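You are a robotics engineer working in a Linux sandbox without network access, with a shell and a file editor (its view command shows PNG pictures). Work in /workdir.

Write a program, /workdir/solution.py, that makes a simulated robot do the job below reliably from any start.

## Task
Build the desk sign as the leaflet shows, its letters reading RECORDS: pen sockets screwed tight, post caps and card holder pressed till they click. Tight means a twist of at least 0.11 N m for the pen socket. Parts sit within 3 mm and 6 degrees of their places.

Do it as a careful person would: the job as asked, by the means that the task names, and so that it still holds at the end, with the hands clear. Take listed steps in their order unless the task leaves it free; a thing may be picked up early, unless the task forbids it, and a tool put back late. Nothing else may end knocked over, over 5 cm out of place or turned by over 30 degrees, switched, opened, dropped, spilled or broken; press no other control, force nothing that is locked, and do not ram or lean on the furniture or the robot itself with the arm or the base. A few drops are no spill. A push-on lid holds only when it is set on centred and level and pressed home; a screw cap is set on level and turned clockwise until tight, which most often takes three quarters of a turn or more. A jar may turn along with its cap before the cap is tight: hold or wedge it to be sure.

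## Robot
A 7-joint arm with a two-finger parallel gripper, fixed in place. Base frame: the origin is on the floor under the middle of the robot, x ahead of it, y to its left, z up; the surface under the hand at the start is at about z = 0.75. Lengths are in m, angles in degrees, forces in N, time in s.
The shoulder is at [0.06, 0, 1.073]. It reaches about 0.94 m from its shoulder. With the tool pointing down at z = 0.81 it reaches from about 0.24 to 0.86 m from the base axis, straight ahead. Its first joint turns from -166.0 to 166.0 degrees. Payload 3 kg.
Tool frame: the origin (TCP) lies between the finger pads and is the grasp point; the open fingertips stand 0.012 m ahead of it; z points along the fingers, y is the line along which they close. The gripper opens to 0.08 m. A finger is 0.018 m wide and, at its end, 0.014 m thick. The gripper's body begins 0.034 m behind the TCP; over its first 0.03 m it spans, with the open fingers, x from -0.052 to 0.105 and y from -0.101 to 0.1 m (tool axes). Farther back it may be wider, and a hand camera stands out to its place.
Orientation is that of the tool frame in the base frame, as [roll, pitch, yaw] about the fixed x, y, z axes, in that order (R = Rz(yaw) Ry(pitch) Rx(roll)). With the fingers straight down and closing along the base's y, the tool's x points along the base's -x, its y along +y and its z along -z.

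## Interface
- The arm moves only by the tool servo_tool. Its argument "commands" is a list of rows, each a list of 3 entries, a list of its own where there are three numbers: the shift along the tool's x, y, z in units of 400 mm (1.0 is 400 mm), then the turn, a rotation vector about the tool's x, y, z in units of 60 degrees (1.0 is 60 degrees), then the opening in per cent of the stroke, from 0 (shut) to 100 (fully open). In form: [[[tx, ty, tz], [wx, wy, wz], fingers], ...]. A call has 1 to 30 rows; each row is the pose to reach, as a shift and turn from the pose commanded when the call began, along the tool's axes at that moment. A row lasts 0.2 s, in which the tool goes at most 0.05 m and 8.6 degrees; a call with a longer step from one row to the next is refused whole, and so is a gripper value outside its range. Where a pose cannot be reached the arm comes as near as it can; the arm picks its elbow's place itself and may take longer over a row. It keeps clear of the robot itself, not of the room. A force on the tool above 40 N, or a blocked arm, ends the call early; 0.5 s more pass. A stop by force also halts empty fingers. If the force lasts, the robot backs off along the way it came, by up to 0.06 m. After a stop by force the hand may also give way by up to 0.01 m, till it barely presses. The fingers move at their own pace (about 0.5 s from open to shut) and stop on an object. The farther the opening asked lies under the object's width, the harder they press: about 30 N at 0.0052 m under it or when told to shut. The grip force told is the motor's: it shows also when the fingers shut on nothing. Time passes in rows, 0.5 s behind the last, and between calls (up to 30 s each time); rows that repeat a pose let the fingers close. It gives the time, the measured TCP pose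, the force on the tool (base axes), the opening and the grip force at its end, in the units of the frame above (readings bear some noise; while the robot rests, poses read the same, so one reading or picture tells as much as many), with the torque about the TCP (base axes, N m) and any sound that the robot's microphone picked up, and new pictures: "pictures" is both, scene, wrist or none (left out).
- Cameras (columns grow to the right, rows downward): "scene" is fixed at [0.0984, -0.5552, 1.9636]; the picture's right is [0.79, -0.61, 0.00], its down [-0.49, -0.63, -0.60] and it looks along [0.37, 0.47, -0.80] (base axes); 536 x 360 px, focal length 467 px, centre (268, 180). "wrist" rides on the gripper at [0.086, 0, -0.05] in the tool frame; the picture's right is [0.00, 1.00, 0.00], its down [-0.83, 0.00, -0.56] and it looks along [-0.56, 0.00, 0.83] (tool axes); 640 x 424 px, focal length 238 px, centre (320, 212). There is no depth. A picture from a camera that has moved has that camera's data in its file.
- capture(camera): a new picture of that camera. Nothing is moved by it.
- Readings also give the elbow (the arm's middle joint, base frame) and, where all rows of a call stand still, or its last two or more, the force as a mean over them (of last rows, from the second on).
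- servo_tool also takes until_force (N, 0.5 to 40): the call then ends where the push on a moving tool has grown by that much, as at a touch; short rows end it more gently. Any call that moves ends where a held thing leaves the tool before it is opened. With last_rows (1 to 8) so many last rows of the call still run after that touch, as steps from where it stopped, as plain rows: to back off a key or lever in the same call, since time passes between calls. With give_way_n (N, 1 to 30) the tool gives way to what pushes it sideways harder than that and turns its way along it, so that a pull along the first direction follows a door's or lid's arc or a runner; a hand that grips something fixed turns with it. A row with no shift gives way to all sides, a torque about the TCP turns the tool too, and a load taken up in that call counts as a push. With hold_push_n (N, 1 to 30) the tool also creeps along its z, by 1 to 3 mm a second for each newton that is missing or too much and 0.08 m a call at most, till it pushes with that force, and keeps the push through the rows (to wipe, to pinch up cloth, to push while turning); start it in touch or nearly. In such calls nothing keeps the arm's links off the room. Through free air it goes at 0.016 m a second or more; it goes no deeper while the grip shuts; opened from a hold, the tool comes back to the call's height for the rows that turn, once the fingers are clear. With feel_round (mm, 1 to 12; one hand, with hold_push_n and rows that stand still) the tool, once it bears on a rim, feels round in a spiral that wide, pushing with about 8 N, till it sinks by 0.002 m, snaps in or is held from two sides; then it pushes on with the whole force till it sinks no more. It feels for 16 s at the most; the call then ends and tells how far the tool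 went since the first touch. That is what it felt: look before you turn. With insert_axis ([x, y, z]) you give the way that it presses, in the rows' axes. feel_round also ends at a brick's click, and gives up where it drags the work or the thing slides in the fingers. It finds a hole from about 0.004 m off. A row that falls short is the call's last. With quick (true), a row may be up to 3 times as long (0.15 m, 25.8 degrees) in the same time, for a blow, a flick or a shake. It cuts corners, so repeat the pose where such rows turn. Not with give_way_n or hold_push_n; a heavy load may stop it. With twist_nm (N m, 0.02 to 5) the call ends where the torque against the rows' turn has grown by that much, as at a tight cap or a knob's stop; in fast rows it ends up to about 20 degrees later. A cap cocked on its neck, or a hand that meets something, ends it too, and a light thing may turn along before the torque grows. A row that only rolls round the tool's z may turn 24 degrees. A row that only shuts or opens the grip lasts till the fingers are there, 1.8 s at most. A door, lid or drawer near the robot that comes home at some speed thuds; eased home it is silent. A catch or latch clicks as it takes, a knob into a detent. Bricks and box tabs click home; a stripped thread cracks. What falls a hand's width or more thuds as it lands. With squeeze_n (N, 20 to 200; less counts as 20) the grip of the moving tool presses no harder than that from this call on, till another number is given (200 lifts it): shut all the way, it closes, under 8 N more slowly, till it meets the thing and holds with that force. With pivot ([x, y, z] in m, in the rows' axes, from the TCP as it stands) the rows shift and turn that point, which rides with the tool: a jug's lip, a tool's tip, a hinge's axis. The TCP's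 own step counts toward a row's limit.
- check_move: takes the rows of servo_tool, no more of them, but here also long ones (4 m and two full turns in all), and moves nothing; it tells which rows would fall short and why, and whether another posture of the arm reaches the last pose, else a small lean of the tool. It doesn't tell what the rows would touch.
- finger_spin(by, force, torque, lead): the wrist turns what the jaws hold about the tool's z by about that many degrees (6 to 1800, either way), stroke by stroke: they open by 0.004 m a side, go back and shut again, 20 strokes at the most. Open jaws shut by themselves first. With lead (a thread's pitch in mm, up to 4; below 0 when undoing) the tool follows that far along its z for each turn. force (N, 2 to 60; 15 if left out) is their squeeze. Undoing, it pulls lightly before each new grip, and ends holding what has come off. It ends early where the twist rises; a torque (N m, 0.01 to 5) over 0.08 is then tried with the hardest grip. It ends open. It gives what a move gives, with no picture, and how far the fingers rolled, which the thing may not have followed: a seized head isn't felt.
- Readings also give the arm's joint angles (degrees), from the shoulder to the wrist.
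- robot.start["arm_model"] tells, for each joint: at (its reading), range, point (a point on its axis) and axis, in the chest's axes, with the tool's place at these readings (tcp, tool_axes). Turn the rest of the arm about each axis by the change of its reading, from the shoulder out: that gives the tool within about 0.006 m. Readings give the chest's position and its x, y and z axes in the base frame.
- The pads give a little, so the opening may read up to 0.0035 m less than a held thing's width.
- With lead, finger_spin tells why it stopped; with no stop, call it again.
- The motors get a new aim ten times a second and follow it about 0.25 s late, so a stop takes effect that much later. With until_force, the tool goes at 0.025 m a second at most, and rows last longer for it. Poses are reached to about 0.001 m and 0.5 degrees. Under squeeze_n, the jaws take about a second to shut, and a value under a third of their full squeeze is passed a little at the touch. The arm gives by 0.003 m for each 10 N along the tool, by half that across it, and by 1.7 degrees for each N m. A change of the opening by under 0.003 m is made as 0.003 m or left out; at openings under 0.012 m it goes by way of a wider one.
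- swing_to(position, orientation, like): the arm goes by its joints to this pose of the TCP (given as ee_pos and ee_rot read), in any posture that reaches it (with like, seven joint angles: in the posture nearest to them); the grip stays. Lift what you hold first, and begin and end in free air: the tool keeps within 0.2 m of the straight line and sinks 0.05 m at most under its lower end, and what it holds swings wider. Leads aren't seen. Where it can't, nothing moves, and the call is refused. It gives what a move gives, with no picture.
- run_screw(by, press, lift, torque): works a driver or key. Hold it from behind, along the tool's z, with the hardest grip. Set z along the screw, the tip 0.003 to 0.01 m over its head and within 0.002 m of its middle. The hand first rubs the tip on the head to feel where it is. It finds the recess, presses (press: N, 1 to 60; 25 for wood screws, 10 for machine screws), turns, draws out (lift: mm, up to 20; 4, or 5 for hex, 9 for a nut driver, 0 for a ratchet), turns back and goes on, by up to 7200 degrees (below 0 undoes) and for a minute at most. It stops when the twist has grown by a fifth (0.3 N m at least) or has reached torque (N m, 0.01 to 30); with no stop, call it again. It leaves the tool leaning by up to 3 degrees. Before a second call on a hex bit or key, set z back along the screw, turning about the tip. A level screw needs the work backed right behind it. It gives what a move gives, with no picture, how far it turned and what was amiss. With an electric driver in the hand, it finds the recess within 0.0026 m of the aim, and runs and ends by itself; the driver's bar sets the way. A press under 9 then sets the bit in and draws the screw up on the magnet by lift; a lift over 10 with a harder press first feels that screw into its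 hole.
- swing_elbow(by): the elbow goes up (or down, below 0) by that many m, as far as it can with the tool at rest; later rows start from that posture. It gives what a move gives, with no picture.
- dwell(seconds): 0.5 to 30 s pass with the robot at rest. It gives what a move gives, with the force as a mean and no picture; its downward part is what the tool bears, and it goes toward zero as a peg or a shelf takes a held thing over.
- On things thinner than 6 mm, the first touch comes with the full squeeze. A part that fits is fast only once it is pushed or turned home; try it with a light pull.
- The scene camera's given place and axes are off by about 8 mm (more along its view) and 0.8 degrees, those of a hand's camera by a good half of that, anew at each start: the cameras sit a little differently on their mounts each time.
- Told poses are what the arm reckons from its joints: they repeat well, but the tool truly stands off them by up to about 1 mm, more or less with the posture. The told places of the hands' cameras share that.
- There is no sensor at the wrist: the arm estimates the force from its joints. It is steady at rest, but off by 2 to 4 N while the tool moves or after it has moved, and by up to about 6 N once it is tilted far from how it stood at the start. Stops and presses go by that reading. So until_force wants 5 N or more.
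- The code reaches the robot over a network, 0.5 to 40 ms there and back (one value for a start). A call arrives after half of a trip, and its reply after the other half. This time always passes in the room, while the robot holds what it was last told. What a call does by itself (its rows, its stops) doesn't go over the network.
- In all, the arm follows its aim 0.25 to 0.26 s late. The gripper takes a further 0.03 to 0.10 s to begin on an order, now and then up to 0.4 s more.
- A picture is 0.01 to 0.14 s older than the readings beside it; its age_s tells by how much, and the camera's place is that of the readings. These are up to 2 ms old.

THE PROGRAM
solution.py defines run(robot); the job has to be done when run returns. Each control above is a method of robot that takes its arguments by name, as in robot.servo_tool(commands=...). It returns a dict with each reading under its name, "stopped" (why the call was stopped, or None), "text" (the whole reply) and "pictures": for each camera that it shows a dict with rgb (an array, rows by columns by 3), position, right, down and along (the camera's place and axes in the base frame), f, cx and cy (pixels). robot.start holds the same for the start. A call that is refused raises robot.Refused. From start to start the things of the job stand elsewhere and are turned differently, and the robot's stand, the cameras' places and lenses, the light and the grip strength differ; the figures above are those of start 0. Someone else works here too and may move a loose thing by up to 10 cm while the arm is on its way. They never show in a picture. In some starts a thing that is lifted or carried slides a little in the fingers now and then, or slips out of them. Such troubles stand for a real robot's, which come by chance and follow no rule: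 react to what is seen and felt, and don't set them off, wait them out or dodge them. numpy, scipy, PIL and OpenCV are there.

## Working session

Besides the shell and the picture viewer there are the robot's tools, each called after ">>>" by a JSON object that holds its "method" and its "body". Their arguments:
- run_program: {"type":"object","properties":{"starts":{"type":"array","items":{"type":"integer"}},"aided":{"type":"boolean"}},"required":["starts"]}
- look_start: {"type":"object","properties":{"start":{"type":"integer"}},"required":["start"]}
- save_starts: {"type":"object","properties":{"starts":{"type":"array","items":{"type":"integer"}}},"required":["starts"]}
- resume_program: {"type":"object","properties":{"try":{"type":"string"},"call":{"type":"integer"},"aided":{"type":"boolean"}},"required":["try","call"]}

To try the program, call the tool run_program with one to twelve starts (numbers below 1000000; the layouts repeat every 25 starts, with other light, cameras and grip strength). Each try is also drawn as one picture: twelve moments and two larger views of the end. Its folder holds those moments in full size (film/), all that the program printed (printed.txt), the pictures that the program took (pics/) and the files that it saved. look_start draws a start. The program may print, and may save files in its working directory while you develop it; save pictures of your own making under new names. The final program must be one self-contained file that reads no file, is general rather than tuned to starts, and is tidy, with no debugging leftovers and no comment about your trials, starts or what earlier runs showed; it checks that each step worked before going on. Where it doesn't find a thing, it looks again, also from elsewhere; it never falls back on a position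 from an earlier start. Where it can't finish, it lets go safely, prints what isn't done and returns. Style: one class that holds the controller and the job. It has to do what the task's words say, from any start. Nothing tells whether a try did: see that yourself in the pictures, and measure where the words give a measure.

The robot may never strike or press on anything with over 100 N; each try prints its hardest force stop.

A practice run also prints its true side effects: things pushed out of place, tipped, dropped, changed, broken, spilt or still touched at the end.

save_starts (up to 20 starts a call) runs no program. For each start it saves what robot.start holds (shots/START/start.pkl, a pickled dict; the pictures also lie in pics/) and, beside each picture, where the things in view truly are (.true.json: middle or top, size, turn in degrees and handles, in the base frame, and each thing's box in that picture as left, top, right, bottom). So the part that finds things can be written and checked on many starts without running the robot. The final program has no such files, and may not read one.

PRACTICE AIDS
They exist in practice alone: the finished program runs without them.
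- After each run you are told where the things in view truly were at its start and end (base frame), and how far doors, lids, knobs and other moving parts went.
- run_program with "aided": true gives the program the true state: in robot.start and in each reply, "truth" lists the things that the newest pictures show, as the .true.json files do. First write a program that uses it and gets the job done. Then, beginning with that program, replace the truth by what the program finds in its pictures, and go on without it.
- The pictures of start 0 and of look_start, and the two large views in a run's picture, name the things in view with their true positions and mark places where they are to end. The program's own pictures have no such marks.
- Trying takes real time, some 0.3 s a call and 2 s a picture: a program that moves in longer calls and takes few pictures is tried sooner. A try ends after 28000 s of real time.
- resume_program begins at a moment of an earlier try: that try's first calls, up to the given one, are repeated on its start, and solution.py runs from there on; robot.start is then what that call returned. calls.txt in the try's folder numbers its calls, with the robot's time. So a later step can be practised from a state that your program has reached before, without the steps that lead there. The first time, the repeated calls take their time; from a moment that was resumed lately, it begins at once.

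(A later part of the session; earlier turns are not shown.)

```bash
cd /workdir && cat src/h_motion.py src/e_arm.py
```

```text
# ---------------------------------------------------------------- the controller and the job

TOUR = [((0, -170), (0, -230)), ((-230, -130), (-200, -230)), ((-380, -90), (-400, -200)), ((-380, 80), (-410, 0)),
        ((-380, 170), (-390, 180)), ((-280, 170), (-280, 170)), ((-260, 50), (-230, -10)), ((260, 50), (230, -10)),
        ((280, 190), (270, 180)), ((380, 190), (380, 190)), ((380, 60), (410, 0)), ((380, -90), (400, -190)),
        ((230, -110), (200, -200))]     # seen from the plinth (mm): where the camera looks, and from where
SAG = 25 * MM       # how far a carried part may have slid down in the fingers unnoticed


class Trouble(Exception):
    """A step did not go as it should."""


class SignBuilder:
    def __init__(self, robot):
        self.robot = robot
        self.arm = arm_model(robot.start)
        self.opening = WIDE                 # what the fingers were last told
        self.mount = np.eye(4)              # the camera's true pose, from its told one
        self.site = None                    # where the plinth stood at first
        self.plinth, self.trays = None, []
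        self.drawn = {}                     # the trays that were drawn forward, with where they stood
        self.fixtures = []                  # plinth, trays and leaflet
        self.things = []                    # the parts, as far as they are found
        self.held = None
        self.seated = {}                    # by seat, the parts that are home
        self.tried = Counter()              # by seat, how often a part was brought to it
        self.fastened = set()               # the seats where a part was screwed tight or clicked
        self.lost = []                      # the parts that weren't where they seemed to be
        self.failed = []                    # the poses of the hand in which it failed to take a part
        self.last = None                    # the part that was handled last
        self.slack = 0.0                    # how much of the margin round things is given up in a tight place
        self.clicked = False
        self.chance = np.random.default_rng(0)
        self.gains = np.ones(3)             # what makes the camera's colours true
        self.note(robot.start)

    # ------------------------------------------------------------ moving

    def note(self, reply):
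        self.reply, self.gap = reply, reply['finger_gap']
        self.joints = np.array(reply['joint angles'])
        self.clicked |= any(sound in str(reply.get('heard')) for sound in ('click', 'snap'))
        self.tool = pose(reply['ee_pos'], Rotation.from_euler('xyz', reply['ee_rot'], degrees=True).as_matrix())
        if self.held:
            self.held.T = self.tool @ self.held.in_hand

    def send(self, poses, **options):
        """One call that takes the hand through the poses; gives why it stopped early, if so."""
        steps = inverse(self.tool) @ np.array(poses)
        turns = Rotation.from_matrix(steps[:, :3, :3]).as_rotvec(degrees=True)
        rows = [[(step[:3, 3] / 0.4).tolist(), (angle / 60).tolist(), float(100 * self.opening / WIDE)]
                for step, angle in zip(steps, turns)]
        self.note(self.robot.servo_tool(commands=rows, **options))
        if self.held and self.gap < max(self.held.width - 4.5 * MM, 1 * MM):
            thing, self.held = self.held, None
            self.forget(thing)
            raise Trouble(f'the {thing.kind.name} slipped out')
        return self.reply['stopped']

    def settle(self, goal, within, tries=2):
        """Takes up what the hand is off its goal."""
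        for _ in range(tries):
            if not same_pose(goal, self.tool, within / MM, within / MM / 2):
                self.send([*waypoints(self.tool, goal), goal])

    def follow_path(self, path):
        for k in range(0, len(path), 22):
            some = path[k:k + 22]
            if self.send([*some, some[-1]]):
                raise Trouble(f"the arm was {self.reply['stopped']}")
            if norm((some[-1] - self.tool)[:3, 3]) > 15 * MM:
                raise Trouble('the arm fell short')

    def creep(self, goal, force=7, stride=1.5 * MM, **options):
        """Goes slowly to the goal; tells whether it met something on the way."""
        path = waypoints(self.tool, goal, stride=stride, swing=1.0)
        return any(self.send(path[k:k + 30], until_force=force, **options) for k in range(0, len(path), 30))

    def ease_off(self):
        """Takes back the push with which the hand bears down."""
        if self.reply['ft_force'][2] > 4:
            self.send([shifted(self.tool, 0.45 * MM * self.reply['ft_force'][2] * UP)] * 2)

    def rise(self, by, stride=0.02):
        self.ease_off()
        self.follow_path(waypoints(self.tool, shifted(self.tool, by * UP), stride=stride))

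    def blockers(self, *left_out):
        """The boxes of everything that stands on the desk or is in the hand."""
        things = [thing for thing in self.fixtures + self.things if thing not in left_out]
        return np.vstack([moved_boxes(self.site, SURROUNDINGS[1:]), boxes_of(*things)])

    def world(self, *left_out):
        """The boxes that the hand has to keep clear of: also under the caps, and where a lost part was."""
        eaves = [moved_boxes(thing.T, block(25, 25, -64, 0)) for thing in self.seated.values() if thing.kind is CAP]
        ghosts = [thing for kind in filter(self.missing, PARTS)
                  for thing in [thing for thing in self.lost if thing.kind is kind][-self.missing(kind):]]
        boxes = np.vstack([self.blockers(self.held, *left_out), boxes_of(*ghosts), *eaves])
        boxes[:, 3, :3] = np.maximum(boxes[:, 3, :3] - self.slack, 2.5 * MM)
        return np.vstack([moved_boxes(self.site, SURROUNDINGS[:1]), boxes])

    def haze(self, less=0):
        """The layer over the desk in which parts that aren't found may stand."""
        height = max([70] + [kind.size[2] / MM + 30 for kind in filter(self.missing, PARTS)])
        return block(3000, 3000, 0, height - less, self.site)

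    def load_boxes(self):
        return moved_boxes(self.held.in_hand, self.held.kind.boxes) if self.held else NO_BOXES

    def movers(self):
        """The boxes of the hand and of what it holds, in the tool's frame."""
        return np.vstack([HAND_BODY, finger_boxes(max(self.gap, self.opening)), self.load_boxes()])

    def crossings(self, goal):
        """The stops on the ways to a goal: level ones from low to high, then ones that draw a stretched arm in."""
        ends = (self.tool, goal)
        for height in max(goal[2, 3], self.tool[2, 3]) + np.array([0, 1, 2, 3, 4, 5, 6, 8, 10, 13, 16, 20]) * 0.015:
            a, b = (shifted(T, (height - T[2, 3]) * UP) for T in ends)
            yield [a, b]
            yield [a, *(hand(T[:3, 3], yaw_and_lean(T)[0]) for T in (a, b)), b]
        for lifts, height in itertools.product(itertools.product((0.09, 0.04, 0), repeat=2), (0.2, 0.3)):
            a, b = (shifted(T, lift * UP) for T, lift in zip(ends, lifts))
            drawn_in = [T[:2, 3] * min(0.7 / norm(T[:2, 3]), 1) for T in ends]
            yield [a, *(hand([*p, DESK + height], yaw_and_lean(T)[0]) for p, T in zip(drawn_in, ends)), b]

    def route(self, goal):
        """The first way up and across that is clear and within the joints' range; it ends over the goal."""
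        world, movers, haze, sagged = self.world(), self.movers(), NO_BOXES, NO_BOXES
        if norm((goal - self.tool)[:2, 3]) > 0.12:
            haze, sagged = self.haze(), moved_boxes(pose(-SAG * self.tool[2, :3]), self.load_boxes())

        def is_clear(p, q, main, long_way):
            own, others = (np.vstack([movers, sagged]), np.vstack([world, haze])) if main else (movers, world)
            swept = moved_boxes(waypoints(p, q, long_way and main, 0.015), own)
            return clearance(swept, others, 8 * MM).min() >= 8 * MM

        for stops, long_way in itertools.product(self.crossings(goal), (False, True)):
            legs = [(p, q, 2 * k == len(stops)) for k, (p, q) in enumerate(zip([self.tool, *stops], stops))]
            if all(is_clear(*leg, long_way) for leg in legs[1:]):
                path = [T for p, q, main in legs if not np.allclose(p, q, atol=1e-4)
                        for T in waypoints(p, q, long_way and main)]
                trail, miss = follow(self.arm, [self.joints], np.array([*path, *waypoints(stops[-1], goal)])[:, None])
                room = joint_room(self.arm, np.vstack([self.joints, trail[:, 0]]))
                if (miss < 0.003 and room.min() >= min(0, room[0] - 0.5)
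                        and arm_clearance(self.arm, trail[:, 0], world).min() > 0):
                    return path
        return None

    def raise_elbow(self):
        """Brings the elbow back up where it has drifted aside."""
        upright = postures(self.arm, [self.tool])[0]
        sunk = forward(self.arm, upright)[2][0, 3, 2] - forward(self.arm, self.joints[None])[2][0, 3, 2]
        if sunk > 0.015:
            self.note(self.robot.swing_elbow(by=float(sunk)))

    def regroup(self):
        """Takes the hand to the front of the desk, and the arm into its usual posture if it has turned over."""
        if abs(self.joints[2]) > 90:
            shoulder = self.arm.points[0]
            high = hand(shoulder + 0.53 * unit((self.tool[:3, 3] - shoulder) * [1, 1, 0]), yaw_and_lean(self.tool)[0])
            self.follow_path(self.route(high) or [])
            if norm((high - self.tool)[:2, 3]) < 15 * MM:
                self.note(self.robot.swing_to(position=self.reply['ee_pos'], orientation=self.reply['ee_rot'],
                                              like=postures(self.arm, [self.tool])[0][0].tolist()))
        self.follow_path(self.route(self.site @ hand((0, -0.2, 0.25), 90)) or [])
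        self.raise_elbow()

    def travel(self, goal, within=2 * MM):
        path = self.route(goal)
        if path is None:
            self.regroup()
            path = self.route(goal)
        if path is None:
            raise Trouble('the arm has no clear way there')
        if norm((goal - self.tool)[:2, 3]) > 0.05 or norm(turn_between(self.tool, goal)) > 20:
            self.follow_path(path)
            self.raise_elbow()
            path = []
        over = path[-1] if path else self.tool
        self.follow_path(path + list(waypoints(over, goal)) * bool(norm((goal - over)[:3, 3]) > 1 * MM))
        self.settle(goal, within)

    def strains(self, tools, opening, world, others, *room):
        """What each pose of the hand costs: in the world and for the joints, then by each of the others."""
        costs = np.zeros((1 + len(others), len(tools)))
        costs[0], opening = tightness(tools, opening, world, *room), np.broadcast_to(opening, len(tools))
        free = np.flatnonzero(np.isfinite(costs[0]))
        if len(free):
            rough = (tools[free, :3] * [20, 20, 20, 100]).round().reshape(len(free), -1)
            _, some, like = np.unique(rough + 0.0, axis=0, return_index=True, return_inverse=True)
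            q, spare = postures(self.arm, tools[free[some]])
            above = follow(self.arm, q, [shifted(tools[free[some]], 0.05 * k * UP) for k in (1, 2)])[0][-1]
            spare = np.minimum(spare, joint_room(self.arm, above))
            costs[0, free] += np.where(spare > 4, 2 * np.maximum(1 - spare / 20, 0) ** 2, np.inf)[like.ravel()]
            for cost, boxes in zip(costs, [world, *others]):
                cost[free] += np.where(arm_clearance(self.arm, q, boxes) > 8 * MM, 0, np.inf)[like.ravel()]
            for cost, boxes in zip(costs[1:], others):
                cost[free] += tightness(tools[free], opening[free], boxes, *room)
        return costs

    def strain(self, tools, opening, world, *room):
        return self.strains(tools, opening, world, [], *room)[0]

    # ------------------------------------------------------------ looking

    def snap(self):
        view = make_view(self.robot.capture(camera='wrist')['pictures']['wrist'], self.tool, self.gap)
        view.T, view.gains = view.told @ self.mount, self.gains
        return view

    def look_at(self, point, eye, yaw=None, tilt=-15):
        """A picture of the point from the eye, or from as near to it as the hand gets."""
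        inward = unit((self.arm.points[0] - eye) * [1, 1, 0])
        moves = np.array([back * inward + up * UP for back in (0, 0.03, 0.06, 0.1, 0.15)
                          for up in (0, 0.025, 0.05, 0.08, 0.12)])
        now = yaw_and_lean(self.tool)[0] if yaw is None else yaw
        angles = np.array(list(itertools.product(range(-180, 180, 15), range(-30, 31, 15))))
        tools = np.tile([hand((0, 0, 0), now + a, b) for a, b in angles], (len(moves), 1, 1, 1))
        tools[..., :3, 3] = eye + moves[:, None] - (tools @ CAMERA)[..., :3, 3]
        sight = unit(np.einsum('mi,maij->maj', point - eye - moves, (tools @ CAMERA)[..., :3, :3]))
        cost = (norm(moves)[:, None] / 0.03 + (norm(sight - unit(np.array([0, -0.15, 1]))) / 0.4) ** 4
                + np.abs(angles[:, 0]) / (120 if yaw is None else 30) + np.abs(angles[:, 1] - tilt) / 30)
        world = self.world()
        cost += 5 * np.array([hidden(eye + move, point[None], world, -2 * MM) for move in moves])
        order = np.argsort(cost.ravel())[:1500]
        tools, cost = tools.reshape(-1, 4, 4)[order], cost.ravel()[order]
        world = np.vstack([world, self.haze(40)])
        best = (np.inf, None)
        for k in range(0, len(cost), 50):
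            if cost[k] < best[0]:
                total = cost[k:k + 50] + self.strain(tools[k:k + 50], WIDE, world, 20 * MM, 10 * MM)
                best = min(best, (total.min(), k + total.argmin()), key=lambda pair: pair[0])
        if best[1] is None:
            raise Trouble('the hand cannot get a look there')
        if not self.held:
            self.opening = WIDE
        self.travel(tools[best[1]], 6 * MM)
        return self.snap()

    def look_near(self, frame, point, eye, **how):
        """As look_at, with the places in mm in some frame."""
        return self.look_at(place(frame, np.array(point) * MM), place(frame, np.array(eye) * MM), **how)

# ---------------------------------------------------------------- the arm

CAMERA = pose((0.086, 0, -0.05)) @ turn('y', -34.2) @ turn('z', 90)     # on the hand, as told
FINGERTIP, WIDE = 12 * MM, 80 * MM
STRAIGHT = 30       # the elbow's angle at which the arm is all but stretched
HAND_BODY = np.vstack([
    box((-22, 22), (-102, 102), (-50, -34)), box((-27, 27), (-102, 102), (-70, -50)),
    box((-33, 33), (-102, 102), (-105, -70)), box((-45, 45), (-92, 92), (-155, -100)),
    box((-53, -20), (-32, 32), (-85, -43)), box((25, 85), (-9, 9), (-92, -58)),
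    box((-17, 17), (-12, 12), (-28, 1), CAMERA)])
SHUT_FINGERS = np.vstack([box((-wide, wide), side * np.array(y), z) for side in (-1, 1) for wide, y, z in (
    (9.5, (0, 14.7), (-13, 12.3)), (11, (2.5, 21), (-21, -9)), (11, (2.5, 27), (-40, -21)))])
FACING = np.array([1.0, 0.0, 0.0])
OPEN_FINGERS = make_shape(      # their lines that face the camera, by y and z, and the side that is paler
    [edge_rows([9, side * y0, z0], [9, side * y1, z1], FACING, FACING, HOLLOW, (0, side * paler, 0), 1.5)
     for side in (-1, 1) for y0, z0, y1, z1, paler in (
         (49.3, -5, 49.3, 9, 1), (54.4, -5, 54.4, 9, -1), (40.5, 9.7, 54, 9.7, 0),
         (47.4, -5.9, 40, -12.3, 1), (56.3, -6, 65, -19.5, -1))],
    [block(18, 108, -20, 10)])


def finger_boxes(gap):
    """The fingers at an opening, or at each of a list of openings."""
    boxes = np.tile(SHUT_FINGERS, np.shape(gap) + (1, 1, 1))
    boxes[..., 1, 3] += np.multiply.outer(gap, np.sign(SHUT_FINGERS[:, 1, 3])) / 2
    return boxes


def arm_model(start):
    """The joints' axes and the tool's pose at the start readings, in the base frame."""
    model = start['arm_model']
    chest = pose(start['chest position'], Rotation.from_matrix(np.array(start['chest axes']).T).as_matrix())
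    tool = pose(model['tcp'], Rotation.from_matrix(np.array(model['tool_axes']).T).as_matrix())
    axes = unit(np.array(model['axis'])) @ chest[:3, :3].T
    return Record(axes=axes, points=place(chest, model['point']), tool=chest @ tool,
                  skews=np.cross(axes[:, None], -np.eye(3)),
                  angles=np.array(model['at']), limits=np.array(model['range']).T)


def forward(arm, q):
    """For a stack of joint angles: the tool's poses, the joints' axes and points on them."""
    R, p = np.tile(np.eye(3), (len(q), 1, 1)), np.zeros((len(q), 3))
    axes, points = [], []
    for angle, axis, K, point in zip(np.radians(q - arm.angles).T, arm.axes, arm.skews, arm.points):
        axes.append(R @ axis)
        points.append(R @ point + p)
        R = R @ (np.eye(3) + np.sin(angle)[:, None, None] * K + (1 - np.cos(angle))[:, None, None] * (K @ K))
        p = points[-1] - R @ point
    T = np.tile(np.eye(4), (len(q), 1, 1))
    T[:, :3, :3], T[:, :3, 3] = R, p
    return T @ arm.tool, np.stack(axes, 1), np.stack(points, 1)


def follow(arm, q, paths):
    """The joint angles along paths (step, path, 4, 4) with the least joint motion, and the miss."""
    q, trail, miss = np.array(q, float), [], 0.0
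    for goals in paths:
        for _ in range(3):
            T, axes, points = forward(arm, q)
            error = np.c_[goals[:, :3, 3] - T[:, :3, 3],
                          0.5 * np.cross(T[:, :3, :3], goals[:, :3, :3], axis=1).sum(2)]
            J = np.concatenate([np.cross(axes, T[:, None, :3, 3] - points), axes], 2)
            step = (J @ np.linalg.solve(J.swapaxes(1, 2) @ J + 1e-4 * np.eye(6), error[..., None]))[..., 0]
            q = q + np.degrees(step) / np.maximum(np.abs(step).max(1, keepdims=True) / np.radians(25), 1)
            q[:, 3] = np.maximum(q[:, 3], STRAIGHT)
        trail.append(q)
        miss = np.maximum(miss, norm(error))
    return np.array(trail), miss


def joint_room(arm, q):
    """How many degrees the joints are from their ends, and elbow and wrist from being straight."""
    room = np.minimum(q - arm.limits[0], arm.limits[1] - q).min(-1)
    return np.minimum(room, np.minimum(q[..., 3] - STRAIGHT, q[..., 5] - 6))


def arm_clearance(arm, q, boxes):
    """The least gap of the forearm and wrist, taken as balls, to the boxes."""
    T, axes, points = forward(arm, q)
    elbow, wrist, along, side = points[:, 3], points[:, 4], axes[:, 4], axes[:, 5]
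    housing = [T[:, :3, 3] - back * T[:, :3, 2] for back in (0.16, 0.19, 0.22, 0.245)]
    balls = [(elbow, 0.10), (wrist - 0.33 * along, 0.08), (wrist - 0.25 * along, 0.07), (wrist, 0.058),
             ((wrist + housing[1]) / 2, 0.06)] + [(centre, 0.052) for centre in housing]
    balls += [(wrist + 0.072 * side - back * along, 0.058) for back in (0, 0.06, 0.12, 0.18)]
    centres, radii = zip(*balls)
    return (point_gaps(np.stack(centres, 1), boxes).min(2) - radii).min(1)


def yaw_and_lean(T):
    """A hand pose as the yaw of the upright hand and the turn that then leans it."""
    axis = np.cross(-UP, T[:3, 2])
    lean = unit(axis) * np.arctan2(norm(axis), -T[2, 2])
    yaw = heading(-Rotation.from_rotvec(-lean).apply(T[:3, 0]))
    return yaw, turn('z', -yaw)[:3, :3] @ lean


def blend(A, B, shares, long_way=False):
    """Poses between two poses of the hand: straight in place, even in yaw and in lean."""
    (yaw_a, lean_a), (yaw_b, lean_b) = yaw_and_lean(A), yaw_and_lean(B)
    swing = wrap(yaw_b - yaw_a)
    swing -= long_way * np.copysign(360, swing)
    shares = np.asarray(shares, float)[:, None]
    R = (Rotation.from_rotvec((yaw_a + shares * swing) * UP, degrees=True)
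         * Rotation.from_rotvec(lean_a + shares * (lean_b - lean_a)) * Rotation.from_rotvec([0, np.pi, 0]))
    out = np.tile(np.eye(4), (len(shares), 1, 1))
    out[:, :3, :3], out[:, :3, 3] = R.as_matrix(), A[:3, 3] + shares * (B[:3, 3] - A[:3, 3])
    return out


def waypoints(A, B, long_way=False, stride=0.035, swing=7.0):
    """The poses from A (left out) to B, at most stride and swing apart."""
    rough = blend(A, B, np.linspace(0, 1, 9), long_way)
    angle = 8 * max(norm(turn_between(a, b)) for a, b in zip(rough, rough[1:]))
    count = max(1, int(np.ceil(max(norm(B[:3, 3] - A[:3, 3]) / stride, angle / swing))))
    return blend(A, B, np.arange(1, count + 1) / count, long_way)


def postures(arm, tools):
    """Joint angles for each tool pose with the elbow up, and how much room the joints have."""
    paths, seeds = [], []
    for T in tools:
        bearing = heading(T[:3, 3] - arm.points[0])
        yaw = bearing + np.clip(wrap(yaw_and_lean(T)[0] - bearing - 45), -160, 160) + 45
        seeds.append([bearing, 25, 0, 120, 0, 35, bearing - yaw])
        paths.append(blend(hand(T[:3, 3], yaw), T, [0, 0, 0.2, 0.4, 0.6, 0.8, 1, 1]))
    paths = np.array(paths).swapaxes(0, 1)
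    q = follow(arm, seeds, paths[:-1])[0][-1]
    (q,), miss = follow(arm, q, paths[-1:])
    q = wrap(q - arm.limits.mean(0)) + arm.limits.mean(0)
    return q, np.where(miss < 0.002, joint_room(arm, q), -99)
```

```bash
cd /workdir && cat src/i_look.py src/f_find.py
```

```text
    def find_plinth(self):
        """Finds the plinth, and with it the camera's true place on the hand."""
        picture = self.robot.start['pictures']['scene']
        for eye in ((0, -100, 270), (0, -160, 330), (0, -60, 240)):
            self.site = site = plinth_site(picture)
            self.fixtures = [make_thing(LEAFLET, site @ at(-10, 120))]
            front = heading(site[:3, 1])
            views = [self.look_near(site, (0, 0, 20), eye, yaw=front, tilt=0)]
            turns = [site @ turn('z', angle) for angle in range(-10, 11)]
            T = best_start(PLINTH, turns, views, NO_BOXES, grid(70, 2), 200)[0]
            T, match = fit(PLINTH, T, views, NO_BOXES, FREE[:3] + FLAT[3:])
            self.site = shifted(T, (DESK - T[2, 3]) * UP)
            if match > 0.5:
                break
            picture = self.robot.capture(camera='scene')['pictures']['scene']
        else:
            raise Trouble('the plinth is not to be seen')
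        self.fixtures = [make_thing(LEAFLET, self.site @ at(-10, 140))]
        for eye, yaw, tilt in (((0, -150, 170), 0, 15), ((-90, -50, 200), -70, 0), ((0, -30, 230), 0, -30),
                               ((90, -50, 200), 70, 0), ((20, 20, 220), 150, -15)):
            views.append(self.look_near(self.site, (0, -25, 20), eye, yaw=front + yaw, tilt=tilt))
        self.site, self.mount = fit_mount(PLINTH, self.site, views)
        self.plinth = make_thing(PLINTH, self.site)
        self.fixtures.append(self.plinth)

    def tour(self, stops, height):
        """Pictures of the desk from the stops that the hand can get to."""
        views = []
        for point, eye in stops:
            try:
                views.append(self.look_near(self.site, (*point, 0), (*eye, height)))
            except Trouble:
                continue
        return views

    def survey(self):
        """Finds the trays, the leaflet and the parts."""
        views, found = self.tour(TOUR, 270), []
        for kind, T in ((LETTER_TRAY, at(-325, 15)), (FITTINGS_TRAY, at(325, 15)), (LEAFLET, at(-10, 152))):
            turns = [self.site @ T @ turn('z', angle) for angle in np.arange(-15, 15.1, 1.5)]
            T = best_start(kind, turns, views, NO_BOXES, grid(36, 3), 60)[0]
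            found.append(make_thing(kind, *fit(kind, T, views, NO_BOXES, FLAT, (5, 4, 3, 2, 2))))
        self.trays, self.fixtures = found[:2], found + [self.plinth]
        self.balance(views)
        self.search(views, PARTS)

    def balance(self, views):
        """Takes the camera's colour cast and brightness from the trays and the desk."""
        def colour(points):
            seen = [sample(view.rgb, project(view, points)[None])[0][in_sight(view, points, NO_BOXES)]
                    for view in views]
            return np.median(np.vstack(seen), 0)
        self.gains[:] = WOOD / colour(np.vstack([place(tray.T, grid(100, 20, (TRAY_TOP,))) for tray in self.trays]))
        desk = place(self.site @ at(0, -210), grid(80, 10) * [5, 1, 1])
        self.gains *= min(DESK_SHADE / (self.gains * colour(desk)).mean(), 1)

    def missing(self, kind):
        return kind.count - sum(thing.kind is kind for thing in self.things)

    def adopt(self, guesses, least, views):
        """Takes the best guesses for true, as far as such parts are missing; what was wrong before counts less."""
        guesses = list(guesses)
        for thing in guesses:
            thing.worth = thing.score - 0.1 * sum(alike(thing, other) for other in self.lost)
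        for thing in sorted(guesses, key=lambda guess: -guess.worth):
            hosts = [self.seated.get(host) for seat in self.tried if seat.kind is thing.kind for host in seat.hosts]
            if (min(thing.score, thing.worth + 0.1) > least and self.missing(thing.kind)
                    and not any(overlap(thing, other) for other in self.things if other not in hosts)):
                blockers = self.blockers()
                self.things.append(thing)
                for view in views:
                    read(thing, view, blockers)

    def level(self, points, grow=0.0):
        """The height of the desk, tray or plinth at the points."""
        z = np.full(points.shape[:-1], self.site[2, 3])
        for top in self.fixtures:
            if top.kind is not LEAFLET:
                half = top.kind.boxes[0, 3, :3]
                over = (np.abs(place(inverse(top.T), points)[..., :2]) < half[:2] + grow).all(-1)
                z = np.where(over, np.maximum(z, top.T[2, 3] + 2 * half[2]), z)
        return z

    def levels(self, point):
        """The heights on which a part near the point may rest."""
        return sorted({float(self.level(point, grow)) for grow in (-0.015, 0, 0.015)})

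    def at_rest(self, thing):
        """Whether a thing could lie so: not sunk into what bears it, and not in the air."""
        boxes = boxes_of(thing)[None]
        solid = [moved_boxes(top.T, LEAFLET.core) for top in self.fixtures if top.kind is LEAFLET]
        return (middle(thing)[2] > self.level(middle(thing)) + 1 * MM
                and clearance(boxes, self.world(), 5 * MM)[0] < 5 * MM
                and clearance(boxes, np.vstack([moved_boxes(self.site, SURROUNDINGS[1:]), *solid]), 0)[0] > -8 * MM)

    def search(self, views, kinds):
        """Finds the parts of these kinds that are missing and that the views show."""
        blockers = self.blockers()
        berths = [(kind, self.trays[tray].T @ T) for tray, kind, T in BERTHS]
        berths += [(seat.kind, self.plinth.T @ seat.T) for seat in self.tried if seat not in self.seated]
        self.adopt([refined(kind, T, best_views(views, kind, T, blockers, 5), blockers)
                    for kind, T in berths if kind in kinds and self.missing(kind)], 0.3, views)
        x, y = np.meshgrid(np.arange(-600, 560, 4), np.arange(-400, 360, 4))
        points = place(self.site, np.dstack([x, y, 0 * x]) * MM)
        points[..., 2] = self.level(points)
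        blockers, guesses = self.blockers(), []
        for kind in filter(self.missing, kinds):
            by_height = [colour_spots(kind, points, height * MM, views, blockers) for height in kind.probes]
            spots = itertools.chain(*zip(*by_height))
            for count, spot in enumerate(itertools.islice(spots, 20), 1):
                guesses += filter(self.at_rest, guess_at(kind, spot, self.levels(spot), views, blockers))
                good = {tuple(np.round(middle(g) / 0.02)) for g in guesses if g.kind is kind and g.score > 0.55}
                if count >= self.missing(kind) + 3 and len(good) >= self.missing(kind):
                    break
        self.adopt(guesses, 0.45, views)
        for kind in filter(self.missing, kinds):
            free = [g for g in guesses if g.kind is kind and not any(overlap(g, o) for o in self.things)]
            for guess in sorted(free, key=lambda g: -g.score)[:2]:
                leaners = guess_leaning(kind, middle(guess), views, self.blockers())
                self.adopt(filter(self.at_rest, leaners), 0.45, views)

    def look_round(self, point, radius, height, count):
        """Pictures of a point from several sides."""
        x, y, _ = place(inverse(self.site), point) / MM
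        turns = np.radians(-90 + 360 * np.arange(count) / count)
        return self.tour([((x, y), (x + radius * np.cos(a), y + radius * np.sin(a))) for a in turns], height)

    def seek(self, kind):
        """Looks for missing parts: where one was last, then all over the desk, each time from other places."""
        places = [middle(thing) for thing in self.lost if thing.kind is kind]
        for wide in (False, True) if places else (True,):
            if self.missing(kind):
                stops = TOUR[::-1] + self.chance.uniform(-50, 50, (len(TOUR), 1, 2))
                views = self.tour(stops, 230) if wide else self.look_round(places[-1], 80, 220, 3)
                for top in (self.plinth, *self.trays):
                    self.follow_up(top, views)
                self.review(views)
                self.search(views, PARTS)

    def forget(self, thing):
        self.things.remove(thing)
        self.lost.append(thing)
        self.seated = {seat: other for seat, other in self.seated.items() if other is not thing}

    def review(self, views):
        """Forgets the things that the views should show well and don't."""
        fast = [self.seated.get(seat) for seat in self.fastened]
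        for thing in [thing for thing in self.things if thing is not self.held and thing not in fast]:
            kind, blockers = thing.kind, self.blockers(thing)
            some = [view for view in best_views(views, kind, thing.T, blockers, 3)
                    if norm(view.T[:3, 3] - middle(thing)) < 0.35
                    and edges_in_view(kind, thing.T, view, blockers).share > 0.6]
            if len(some) > 1 and fit(kind, thing.T, some, blockers, (1, 1, 1, 2, 2, 2), (3, 2, 2))[1] < 0.25:
                self.forget(thing)

    def load(self, top):
        """The parts that stand on the plinth or on a tray."""
        return [thing for thing in self.things if thing is not self.held
                and (np.abs(place(inverse(top.T), middle(thing))[:2]) < top.kind.boxes[0, 3, :2]).all()]

    def follow_up(self, top, views, far=True):
        """Fits the plinth or a tray to new pictures, and moves all that stands on it along."""
        load = self.load(top)
        fixed = {thing: seat.T for seat, thing in self.seated.items()} if top is self.plinth else {
            thing: inverse(top.T) @ thing.T for thing in load}
        edges = np.vstack([top.kind.edges[:0]] + [moved_edges(T, thing.kind.edges) for thing, T in fixed.items()])
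        boxes = [moved_boxes(T, thing.kind.boxes) for thing, T in fixed.items()]
        shape = make_shape([top.kind.edges, edges[edges[:, 2] > 2 * top.kind.boxes[0, 3, 2]]],
                           [block(1, 1, 0, 1), top.kind.boxes[1:], *boxes], True)
        blockers = self.blockers(top, *fixed)
        shown = sorted(((edges_in_view(shape, top.T, view, blockers).X, view) for view in views),
                       key=lambda pair: -len(pair[0]))
        views = [view for points, view in shown[:6] if len(points) > (150 if far else 40)]
        if not views:
            return 0.0
        T, match = fit(shape, top.T, views, blockers, FLAT, (5, 4, 3, 2, 2))
        for enough, shifts, angles in ((0.8, grid(9, 1), np.arange(-3, 4)),
                                       (0.4 * far, grid(105, 3), np.arange(-15, 16, 1.5))):
            if match < enough:
                turns = [spun(top.T, shown[0][0].mean(0), UP, angle) for angle in angles]
                start = best_start(shape, turns, views[:2], blockers, shifts, 150)[0]
                other, better = fit(shape, start, views, blockers, FLAT, (5, 4, 3, 2, 2))
                if better > 1.1 * match:
                    T, match = other, better
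        if match > 0.3:
            for thing in load:
                thing.T = T @ inverse(top.T) @ thing.T
            top.T = T
        return match

    def check_plinth(self):
        """Looks at the whole plinth, which may have moved."""
        front = heading(self.plinth.T[:3, 1])
        views = [self.look_near(self.plinth.T, (0, -20, 20), (0, -110, 250), yaw=front, tilt=0)]
        if self.follow_up(self.plinth, views) < 0.35:
            raise Trouble('the plinth is not where it was')

    def refit(self, thing, view, reach=12):
        """Fits a thing that is at rest to one more picture; tells whether it may be there."""
        kind, blockers = thing.kind, self.blockers(thing)
        turning = (kind.wobble, kind.wobble, 5) if leans_in_hole(kind, thing.T) else (0.01, 0.01, 5)
        if edges_in_view(kind, thing.T, view, blockers).share < 0.25:
            return True
        T, thing.score = sighted(kind, thing.T, view, blockers, (1.5, 1.5, 0.6), turning)
        if thing.score < 0.8:
            shows_turn = abs(thing.T[2, 2]) < 0.97 or not kind.round
            angles = np.linspace(-reach, reach, 7) * 0.04 / norm(kind.size) if shows_turn else [0]
            turns, shifts = [spun(thing.T, middle(thing), UP, angle) for angle in angles], grid(reach, 0.75)
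            if leans_in_hole(kind, thing.T):
                turns, shifts = leanings(kind, thing.T, 1.3 * reach), grid(1.5, 1.5)
            start = best_start(kind, turns, [view], blockers, shifts, 120)[0]
            other, match = sighted(kind, start, view, blockers, (3, 3, 0.6), turning)
            if match > 1.2 * thing.score + 0.05:
                T, thing.score = other, match
        if thing.score > 0.33:
            thing.T = shifted(T, (thing.T[2, 3] - T[2, 3]) * UP)
            read(thing, view, blockers)
        return thing.score > 0.33

    def make_sure_of(self, thing, view, reach=12):
        if not self.refit(thing, view, reach):
            self.forget(thing)
            raise Trouble(f'the {thing.kind.name} is not where it was')

    def look_again(self, thing):
        """Finds out from close by which way up a part lies."""
        kind, views, blockers = thing.kind, self.look_round(middle(thing), 70, 160, 3), self.blockers(thing)
        guesses = [refined(kind, thing.T, views, blockers)]
        guesses += filter(self.at_rest, guess_at(kind, middle(thing), self.levels(middle(thing)), views, blockers))
        thing.T = max(guesses, key=lambda guess: guess.score).T

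    def inspect(self, thing, sure):
        """Looks at a thing's telling faces, one after the other, till sure() holds."""
        normals = [thing.T[:3, 2], -thing.T[:3, 2]] + [thing.T[:3, 1], -thing.T[:3, 1]] * bool(thing.kind.prints)
        sights = [unit(normal + 0.9 * UP) for normal in normals if normal[2] > -0.5]
        for sight in sorted(sights, key=lambda sight: norm(middle(thing) + 0.15 * sight - self.tool[:3, 3])):
            if sure():
                break
            try:
                view = self.look_at(middle(thing), middle(thing) + 0.15 * sight)
            except Trouble:
                continue
            self.make_sure_of(thing, view)

# ---------------------------------------------------------------- finding the parts

SIDES = np.array([np.eye(4), *(turn(axis, a) for axis in 'xy' for a in (90, -90)), turn('x', 180)])


def make_thing(kind, T, score=1.0):
    return Record(kind=kind, T=T, score=score, in_hand=None, laid=0, bother=getattr(kind, 'bother', np.inf),
                  evidence=np.zeros((len(kind.ways), len(kind.labels))) if kind in PARTS else None)


def boxes_of(*things):
    return np.vstack([NO_BOXES] + [moved_boxes(thing.T, thing.kind.boxes) for thing in things])


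def middle(thing):
    return place(thing.T, thing.kind.centre)


def shift_all(things, by):
    for thing in things:
        thing.T = shifted(thing.T, by)


def spun(T, centre, axis, angle):
    return nudged(T, np.r_[0, 0, 0, np.radians(angle) * np.asarray(axis)], centre)


def set_down(kind, T, point):
    """The pose with the axes of T that has the part's underside over the point."""
    T = pose(R=T[:3, :3])
    low = corners(moved_boxes(T, kind.boxes))[:, 2].min()
    return shifted(T, point - [*place(T, kind.centre)[:2], low])


def plinth_site(picture):
    """Roughly where the dark plinth lies between its two wooden trays, by the room's camera."""
    view, line = make_view(picture), np.arange(-1.1, 1.105, 0.01)
    X = np.stack(np.meshgrid(0.3 + line, line, [DESK + 0.015], indexing='ij'), -1)[:, :, 0]
    colours = sample(view.rgb, project(view, X)).astype(np.float32)
    warm = colours[..., 0] - colours[..., 2]
    warm = ramp(warm / np.percentile(warm[colours.any(-1)], 97), 0.2, 0.5).astype(np.float32)
    near, sites = grid(500, 10).reshape(101, 101, 3), []
    for yaw in range(-180, 180, 3):
        u, v, _ = place(turn('z', -yaw), near / MM).transpose(2, 0, 1)
        kernel = 0
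        for left, right, front, back, weight in (
                (-440, -210, -95, 130, 1), (205, 445, -95, 130, 1), (-155, 155, -80, 75, -1),
                (-450, 450, -200, -120, -1), (-520, -460, -100, 130, -0.3)):
            area = (u > left) & (u < right) & (v > front) & (v < back)
            kernel = kernel + weight * area / area.sum()
        vote = cv2.filter2D(warm, -1, kernel, borderType=cv2.BORDER_CONSTANT) - 9 * (X @ turn('z', yaw)[:3, 1] < 0.2)
        sites.append((vote.max(), yaw, X.reshape(-1, 3)[vote.argmax()]))
    _, yaw, point = max(sites, key=lambda site: site[0])
    return pose([*point[:2], DESK]) @ turn('z', yaw)


def rests(kind):
    """For each side that a part can lie on, its turns that look different."""
    if 'rests' not in kind.cache:
        groups, seen, alike = [], np.zeros((0, 3, 3)), np.vstack(kind.ways[:, None] @ kind.twins)
        for side in SIDES:
            group = []
            for T in spins(10) @ side:
                if not (np.einsum('ij,nij->n', T[:3, :3], seen) > 2.98).any():
                    group.append(T)
                    seen = np.vstack([seen, (T @ alike)[:, :3, :3]])
            groups += [group] * bool(group)
        kind.cache['rests'] = groups
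    return kind.cache['rests']


def best_views(views, kind, T, blockers, count):
    """The nearest of the views that show most of a part."""
    centre = place(T, kind.centre)
    views = [view for view in views if in_frame(view, project(view, centre))]
    worth = [edges_in_view(kind, T, view, blockers, 40).share ** 2 / norm(view.T[:3, 3] - centre) for view in views]
    return [views[k] for k in np.argsort(worth)[::-1][:count] if worth[k] > 0.2 * max(worth)]


def likeness(kind, T, views, blockers):
    """How much the pictures look like the part at that pose, from 0 to 1."""
    match, fill, halo, shown = [], [], [], 0.0
    for view in views:
        edges = edges_in_view(kind, T, view, blockers, 200)
        if len(edges.X):
            offset, clear = seek_edges(view, edges, 2)
            like, rim = paint(view, kind.colour), edges.inward != 0
            inner = project(view, 0.65 * edges.X + 0.35 * place(T, kind.centre))
            outer = edges.pixels - 4 * edges.inward[:, None] * edges.normal
            match.extend(np.minimum(1.5 * clear / (1 + (offset / 0.9) ** 2), 1))
            fill.extend(sample(like, inner[None])[0] / 255)
            halo.extend(sample(like, outer[None])[0][rim] / 255)
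            shown += edges.share
    if len(halo) < 12:
        return 0.0
    return np.mean(match) * min(np.mean(fill) / kind.fill, 1) * (1 - 0.7 * np.mean(halo)) * min(shown / 0.8, 1)


def leans_in_hole(kind, T):
    return kind.wobble > 1 and T[2, 2] > 0.9


def lies_flat(kind, T):
    return kind is PLATE and abs(T[2, 1]) > 0.4


def leaning(kind, T, a=0, b=0):
    """A pen's pose in the hole where it stands, if it leans by these angles."""
    return pose(place(T, kind.pivot)) @ turn('z', heading(T[:3, 0])) @ turn('x', a) @ turn('y', b) @ pose(-kind.pivot)


def leanings(kind, T, reach=99):
    """The poses in which a pen may lean in its hole, up to reach (degrees) from T."""
    poses = [leaning(kind, T, a, b) for a, b, _ in grid(12, 1.5) / MM if np.hypot(a, b) < 13]
    return [T] + [U for U in poses if np.degrees(norm((U - T)[:3, 2])) < reach]


def refined(kind, T, views, blockers):
    """The part fitted to the views: leaning as it does in T, unless it plainly doesn't. A pen may lie either way."""
    if leans_in_hole(kind, T):
        T = best_start(kind, leanings(kind, T), views, blockers, grid(2, 2))[0]
    elif kind.wobble > 1:
        T = fit(kind, T, views, blockers, FLAT, (4, 4, 3, 2))[0]
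        T = best_start(kind, T @ kind.ways, views, blockers, np.outer(np.arange(-25, 26) * MM, T[:3, 2]), 200)[0]
    level = fit(kind, T, views, blockers, FLAT, (3, 3, 2, 2))[0]
    free = fit(kind, level, views, blockers, FREE, (3, 3, 3, 2, 2))[0]
    level, free = (make_thing(kind, U, likeness(kind, U, views, blockers)) for U in (level, free))
    return free if free.score > 1.15 * level.score else level


def plate_poses(T, views, blockers):
    """Where the long plate may be, from a rough pose: with that lean and, if it lies, also propped up."""
    def turns(axis, most):
        return [spun(T, place(T, PLATE.centre), axis, angle) for angle in np.linspace(-most, most, 11)]

    def shifts(along, across, up=(0,)):
        return np.array(list(itertools.product(along, across, up))) * MM @ turn('z', heading(T[:3, 0]))[:3, :3].T
    T = best_start(PLATE, turns(UP, 7.5), views, blockers, shifts(range(-80, 81, 2), range(-12, 13, 2)), 150)[0]
    if not lies_flat(PLATE, T):
        return [T]
    raised = shifts(range(-8, 9, 2), range(-8, 9, 2), range(0, 25, 2))
    return [T, best_start(PLATE, turns(T[:3, 0], 35), views, blockers, raised, 150)[0]]


def colour_spots(kind, ground, height, views, blockers):
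    """The points, so high over a grid, at which the views agree on a patch of the part's colour; the best first."""
    points = ground + height * UP
    total, weight = np.zeros(points.shape[:2]), np.zeros(points.shape[:2]) + 3
    for view in views:
        eye, pixels = view.T[:3, 3], project(view, points)
        shows = in_frame(view, pixels) & (norm(points - eye) < 0.5) & (eye[2] > points[..., 2] + 0.02)
        if shows.any():
            sight = points[shows] - eye
            shows[shows] = in_sight(view, points[shows] - sight / sight[:, 2:] * (height - 7 * MM), blockers)
            near = shows * norm(points - eye) ** -2.0
            total, weight = total + near * sample(paint(view, kind.colour), pixels) / 255, weight + near
    agreed = cv2.GaussianBlur(total / weight, (0, 0), 1.5) / kind.fill
    agreed -= cv2.GaussianBlur(agreed, (0, 0), 10)
    peaks = (agreed >= cv2.dilate(agreed, np.ones((7, 7)))) & (agreed > 0.15)
    return points[peaks][np.argsort(-agreed[peaks])]


def guess_at(kind, spot, levels, views, blockers):
    """The likeliest poses of a part that rests near the spot on one of the levels."""
    views = best_views(views, kind, set_down(kind, np.eye(4), np.r_[spot[:2], max(levels)]), blockers, 4)
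    shifts = grid(min(max(kind.size) / MM / 2, 20), 2, (np.array(levels) - levels[0]) / MM)
    starts = [best_start(kind, [set_down(kind, T, np.r_[spot[:2], levels[0]]) for T in group], views, blockers, shifts)
              for group in rests(kind)]
    top = max(vote for _, vote in starts)
    starts = [T for T, vote in starts if vote > max(0.8 * top, 0.15)]
    if kind is PLATE:
        starts = [U for T in starts for U in plate_poses(T, views, blockers)]
    return [refined(kind, T, views, blockers) for T in starts]


def guess_leaning(kind, centre, views, blockers):
    """The likeliest poses of a part that has its middle near the centre and may lean any way."""
    views = best_views(views, kind, pose(centre - kind.centre), blockers, 3)
    starts, shifts = [], grid(12, 3, range(-12, 13, 3))
    for group, lean in itertools.product(rests(kind), (20, 40)):
        turns = [way @ turn('x', lean) @ way.T @ T for T in group[::2] for way in spins(45)]
        poses = [shifted(T, centre - place(T, kind.centre)) for T in turns]
        starts.append(best_start(kind, poses, views, blockers, shifts, 40))
    starts.sort(key=lambda start: -start[1])
    return [refined(kind, fit(kind, T, views, blockers, FREE, (6, 5, 4, 4))[0], views, blockers) for T, _ in starts[:4]]


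def same_pose(A, B, mm, degrees):
    return norm((A - B)[:3, 3]) < mm * MM and norm(turn_between(A, B)) < degrees


def alike(a, b):
    """Whether two things are the same part in much the same pose."""
    if a.kind is not b.kind or norm(middle(a) - middle(b)) > 8 * MM:
        return False
    poses = b.T @ np.vstack(b.kind.ways[:, None] @ b.kind.twins)
    return np.einsum('ij,nij->n', a.T[:3, :3], poses[:, :3, :3]).max() > 2.9


def overlap(a, b):
    """Whether two things would be in one another."""
    if norm(middle(a) - middle(b)) > (norm(a.kind.size) + norm(b.kind.size)) / 2:
        return False
    return clearance(boxes_of(a)[None], boxes_of(b), 0)[0] < -4 * MM
```

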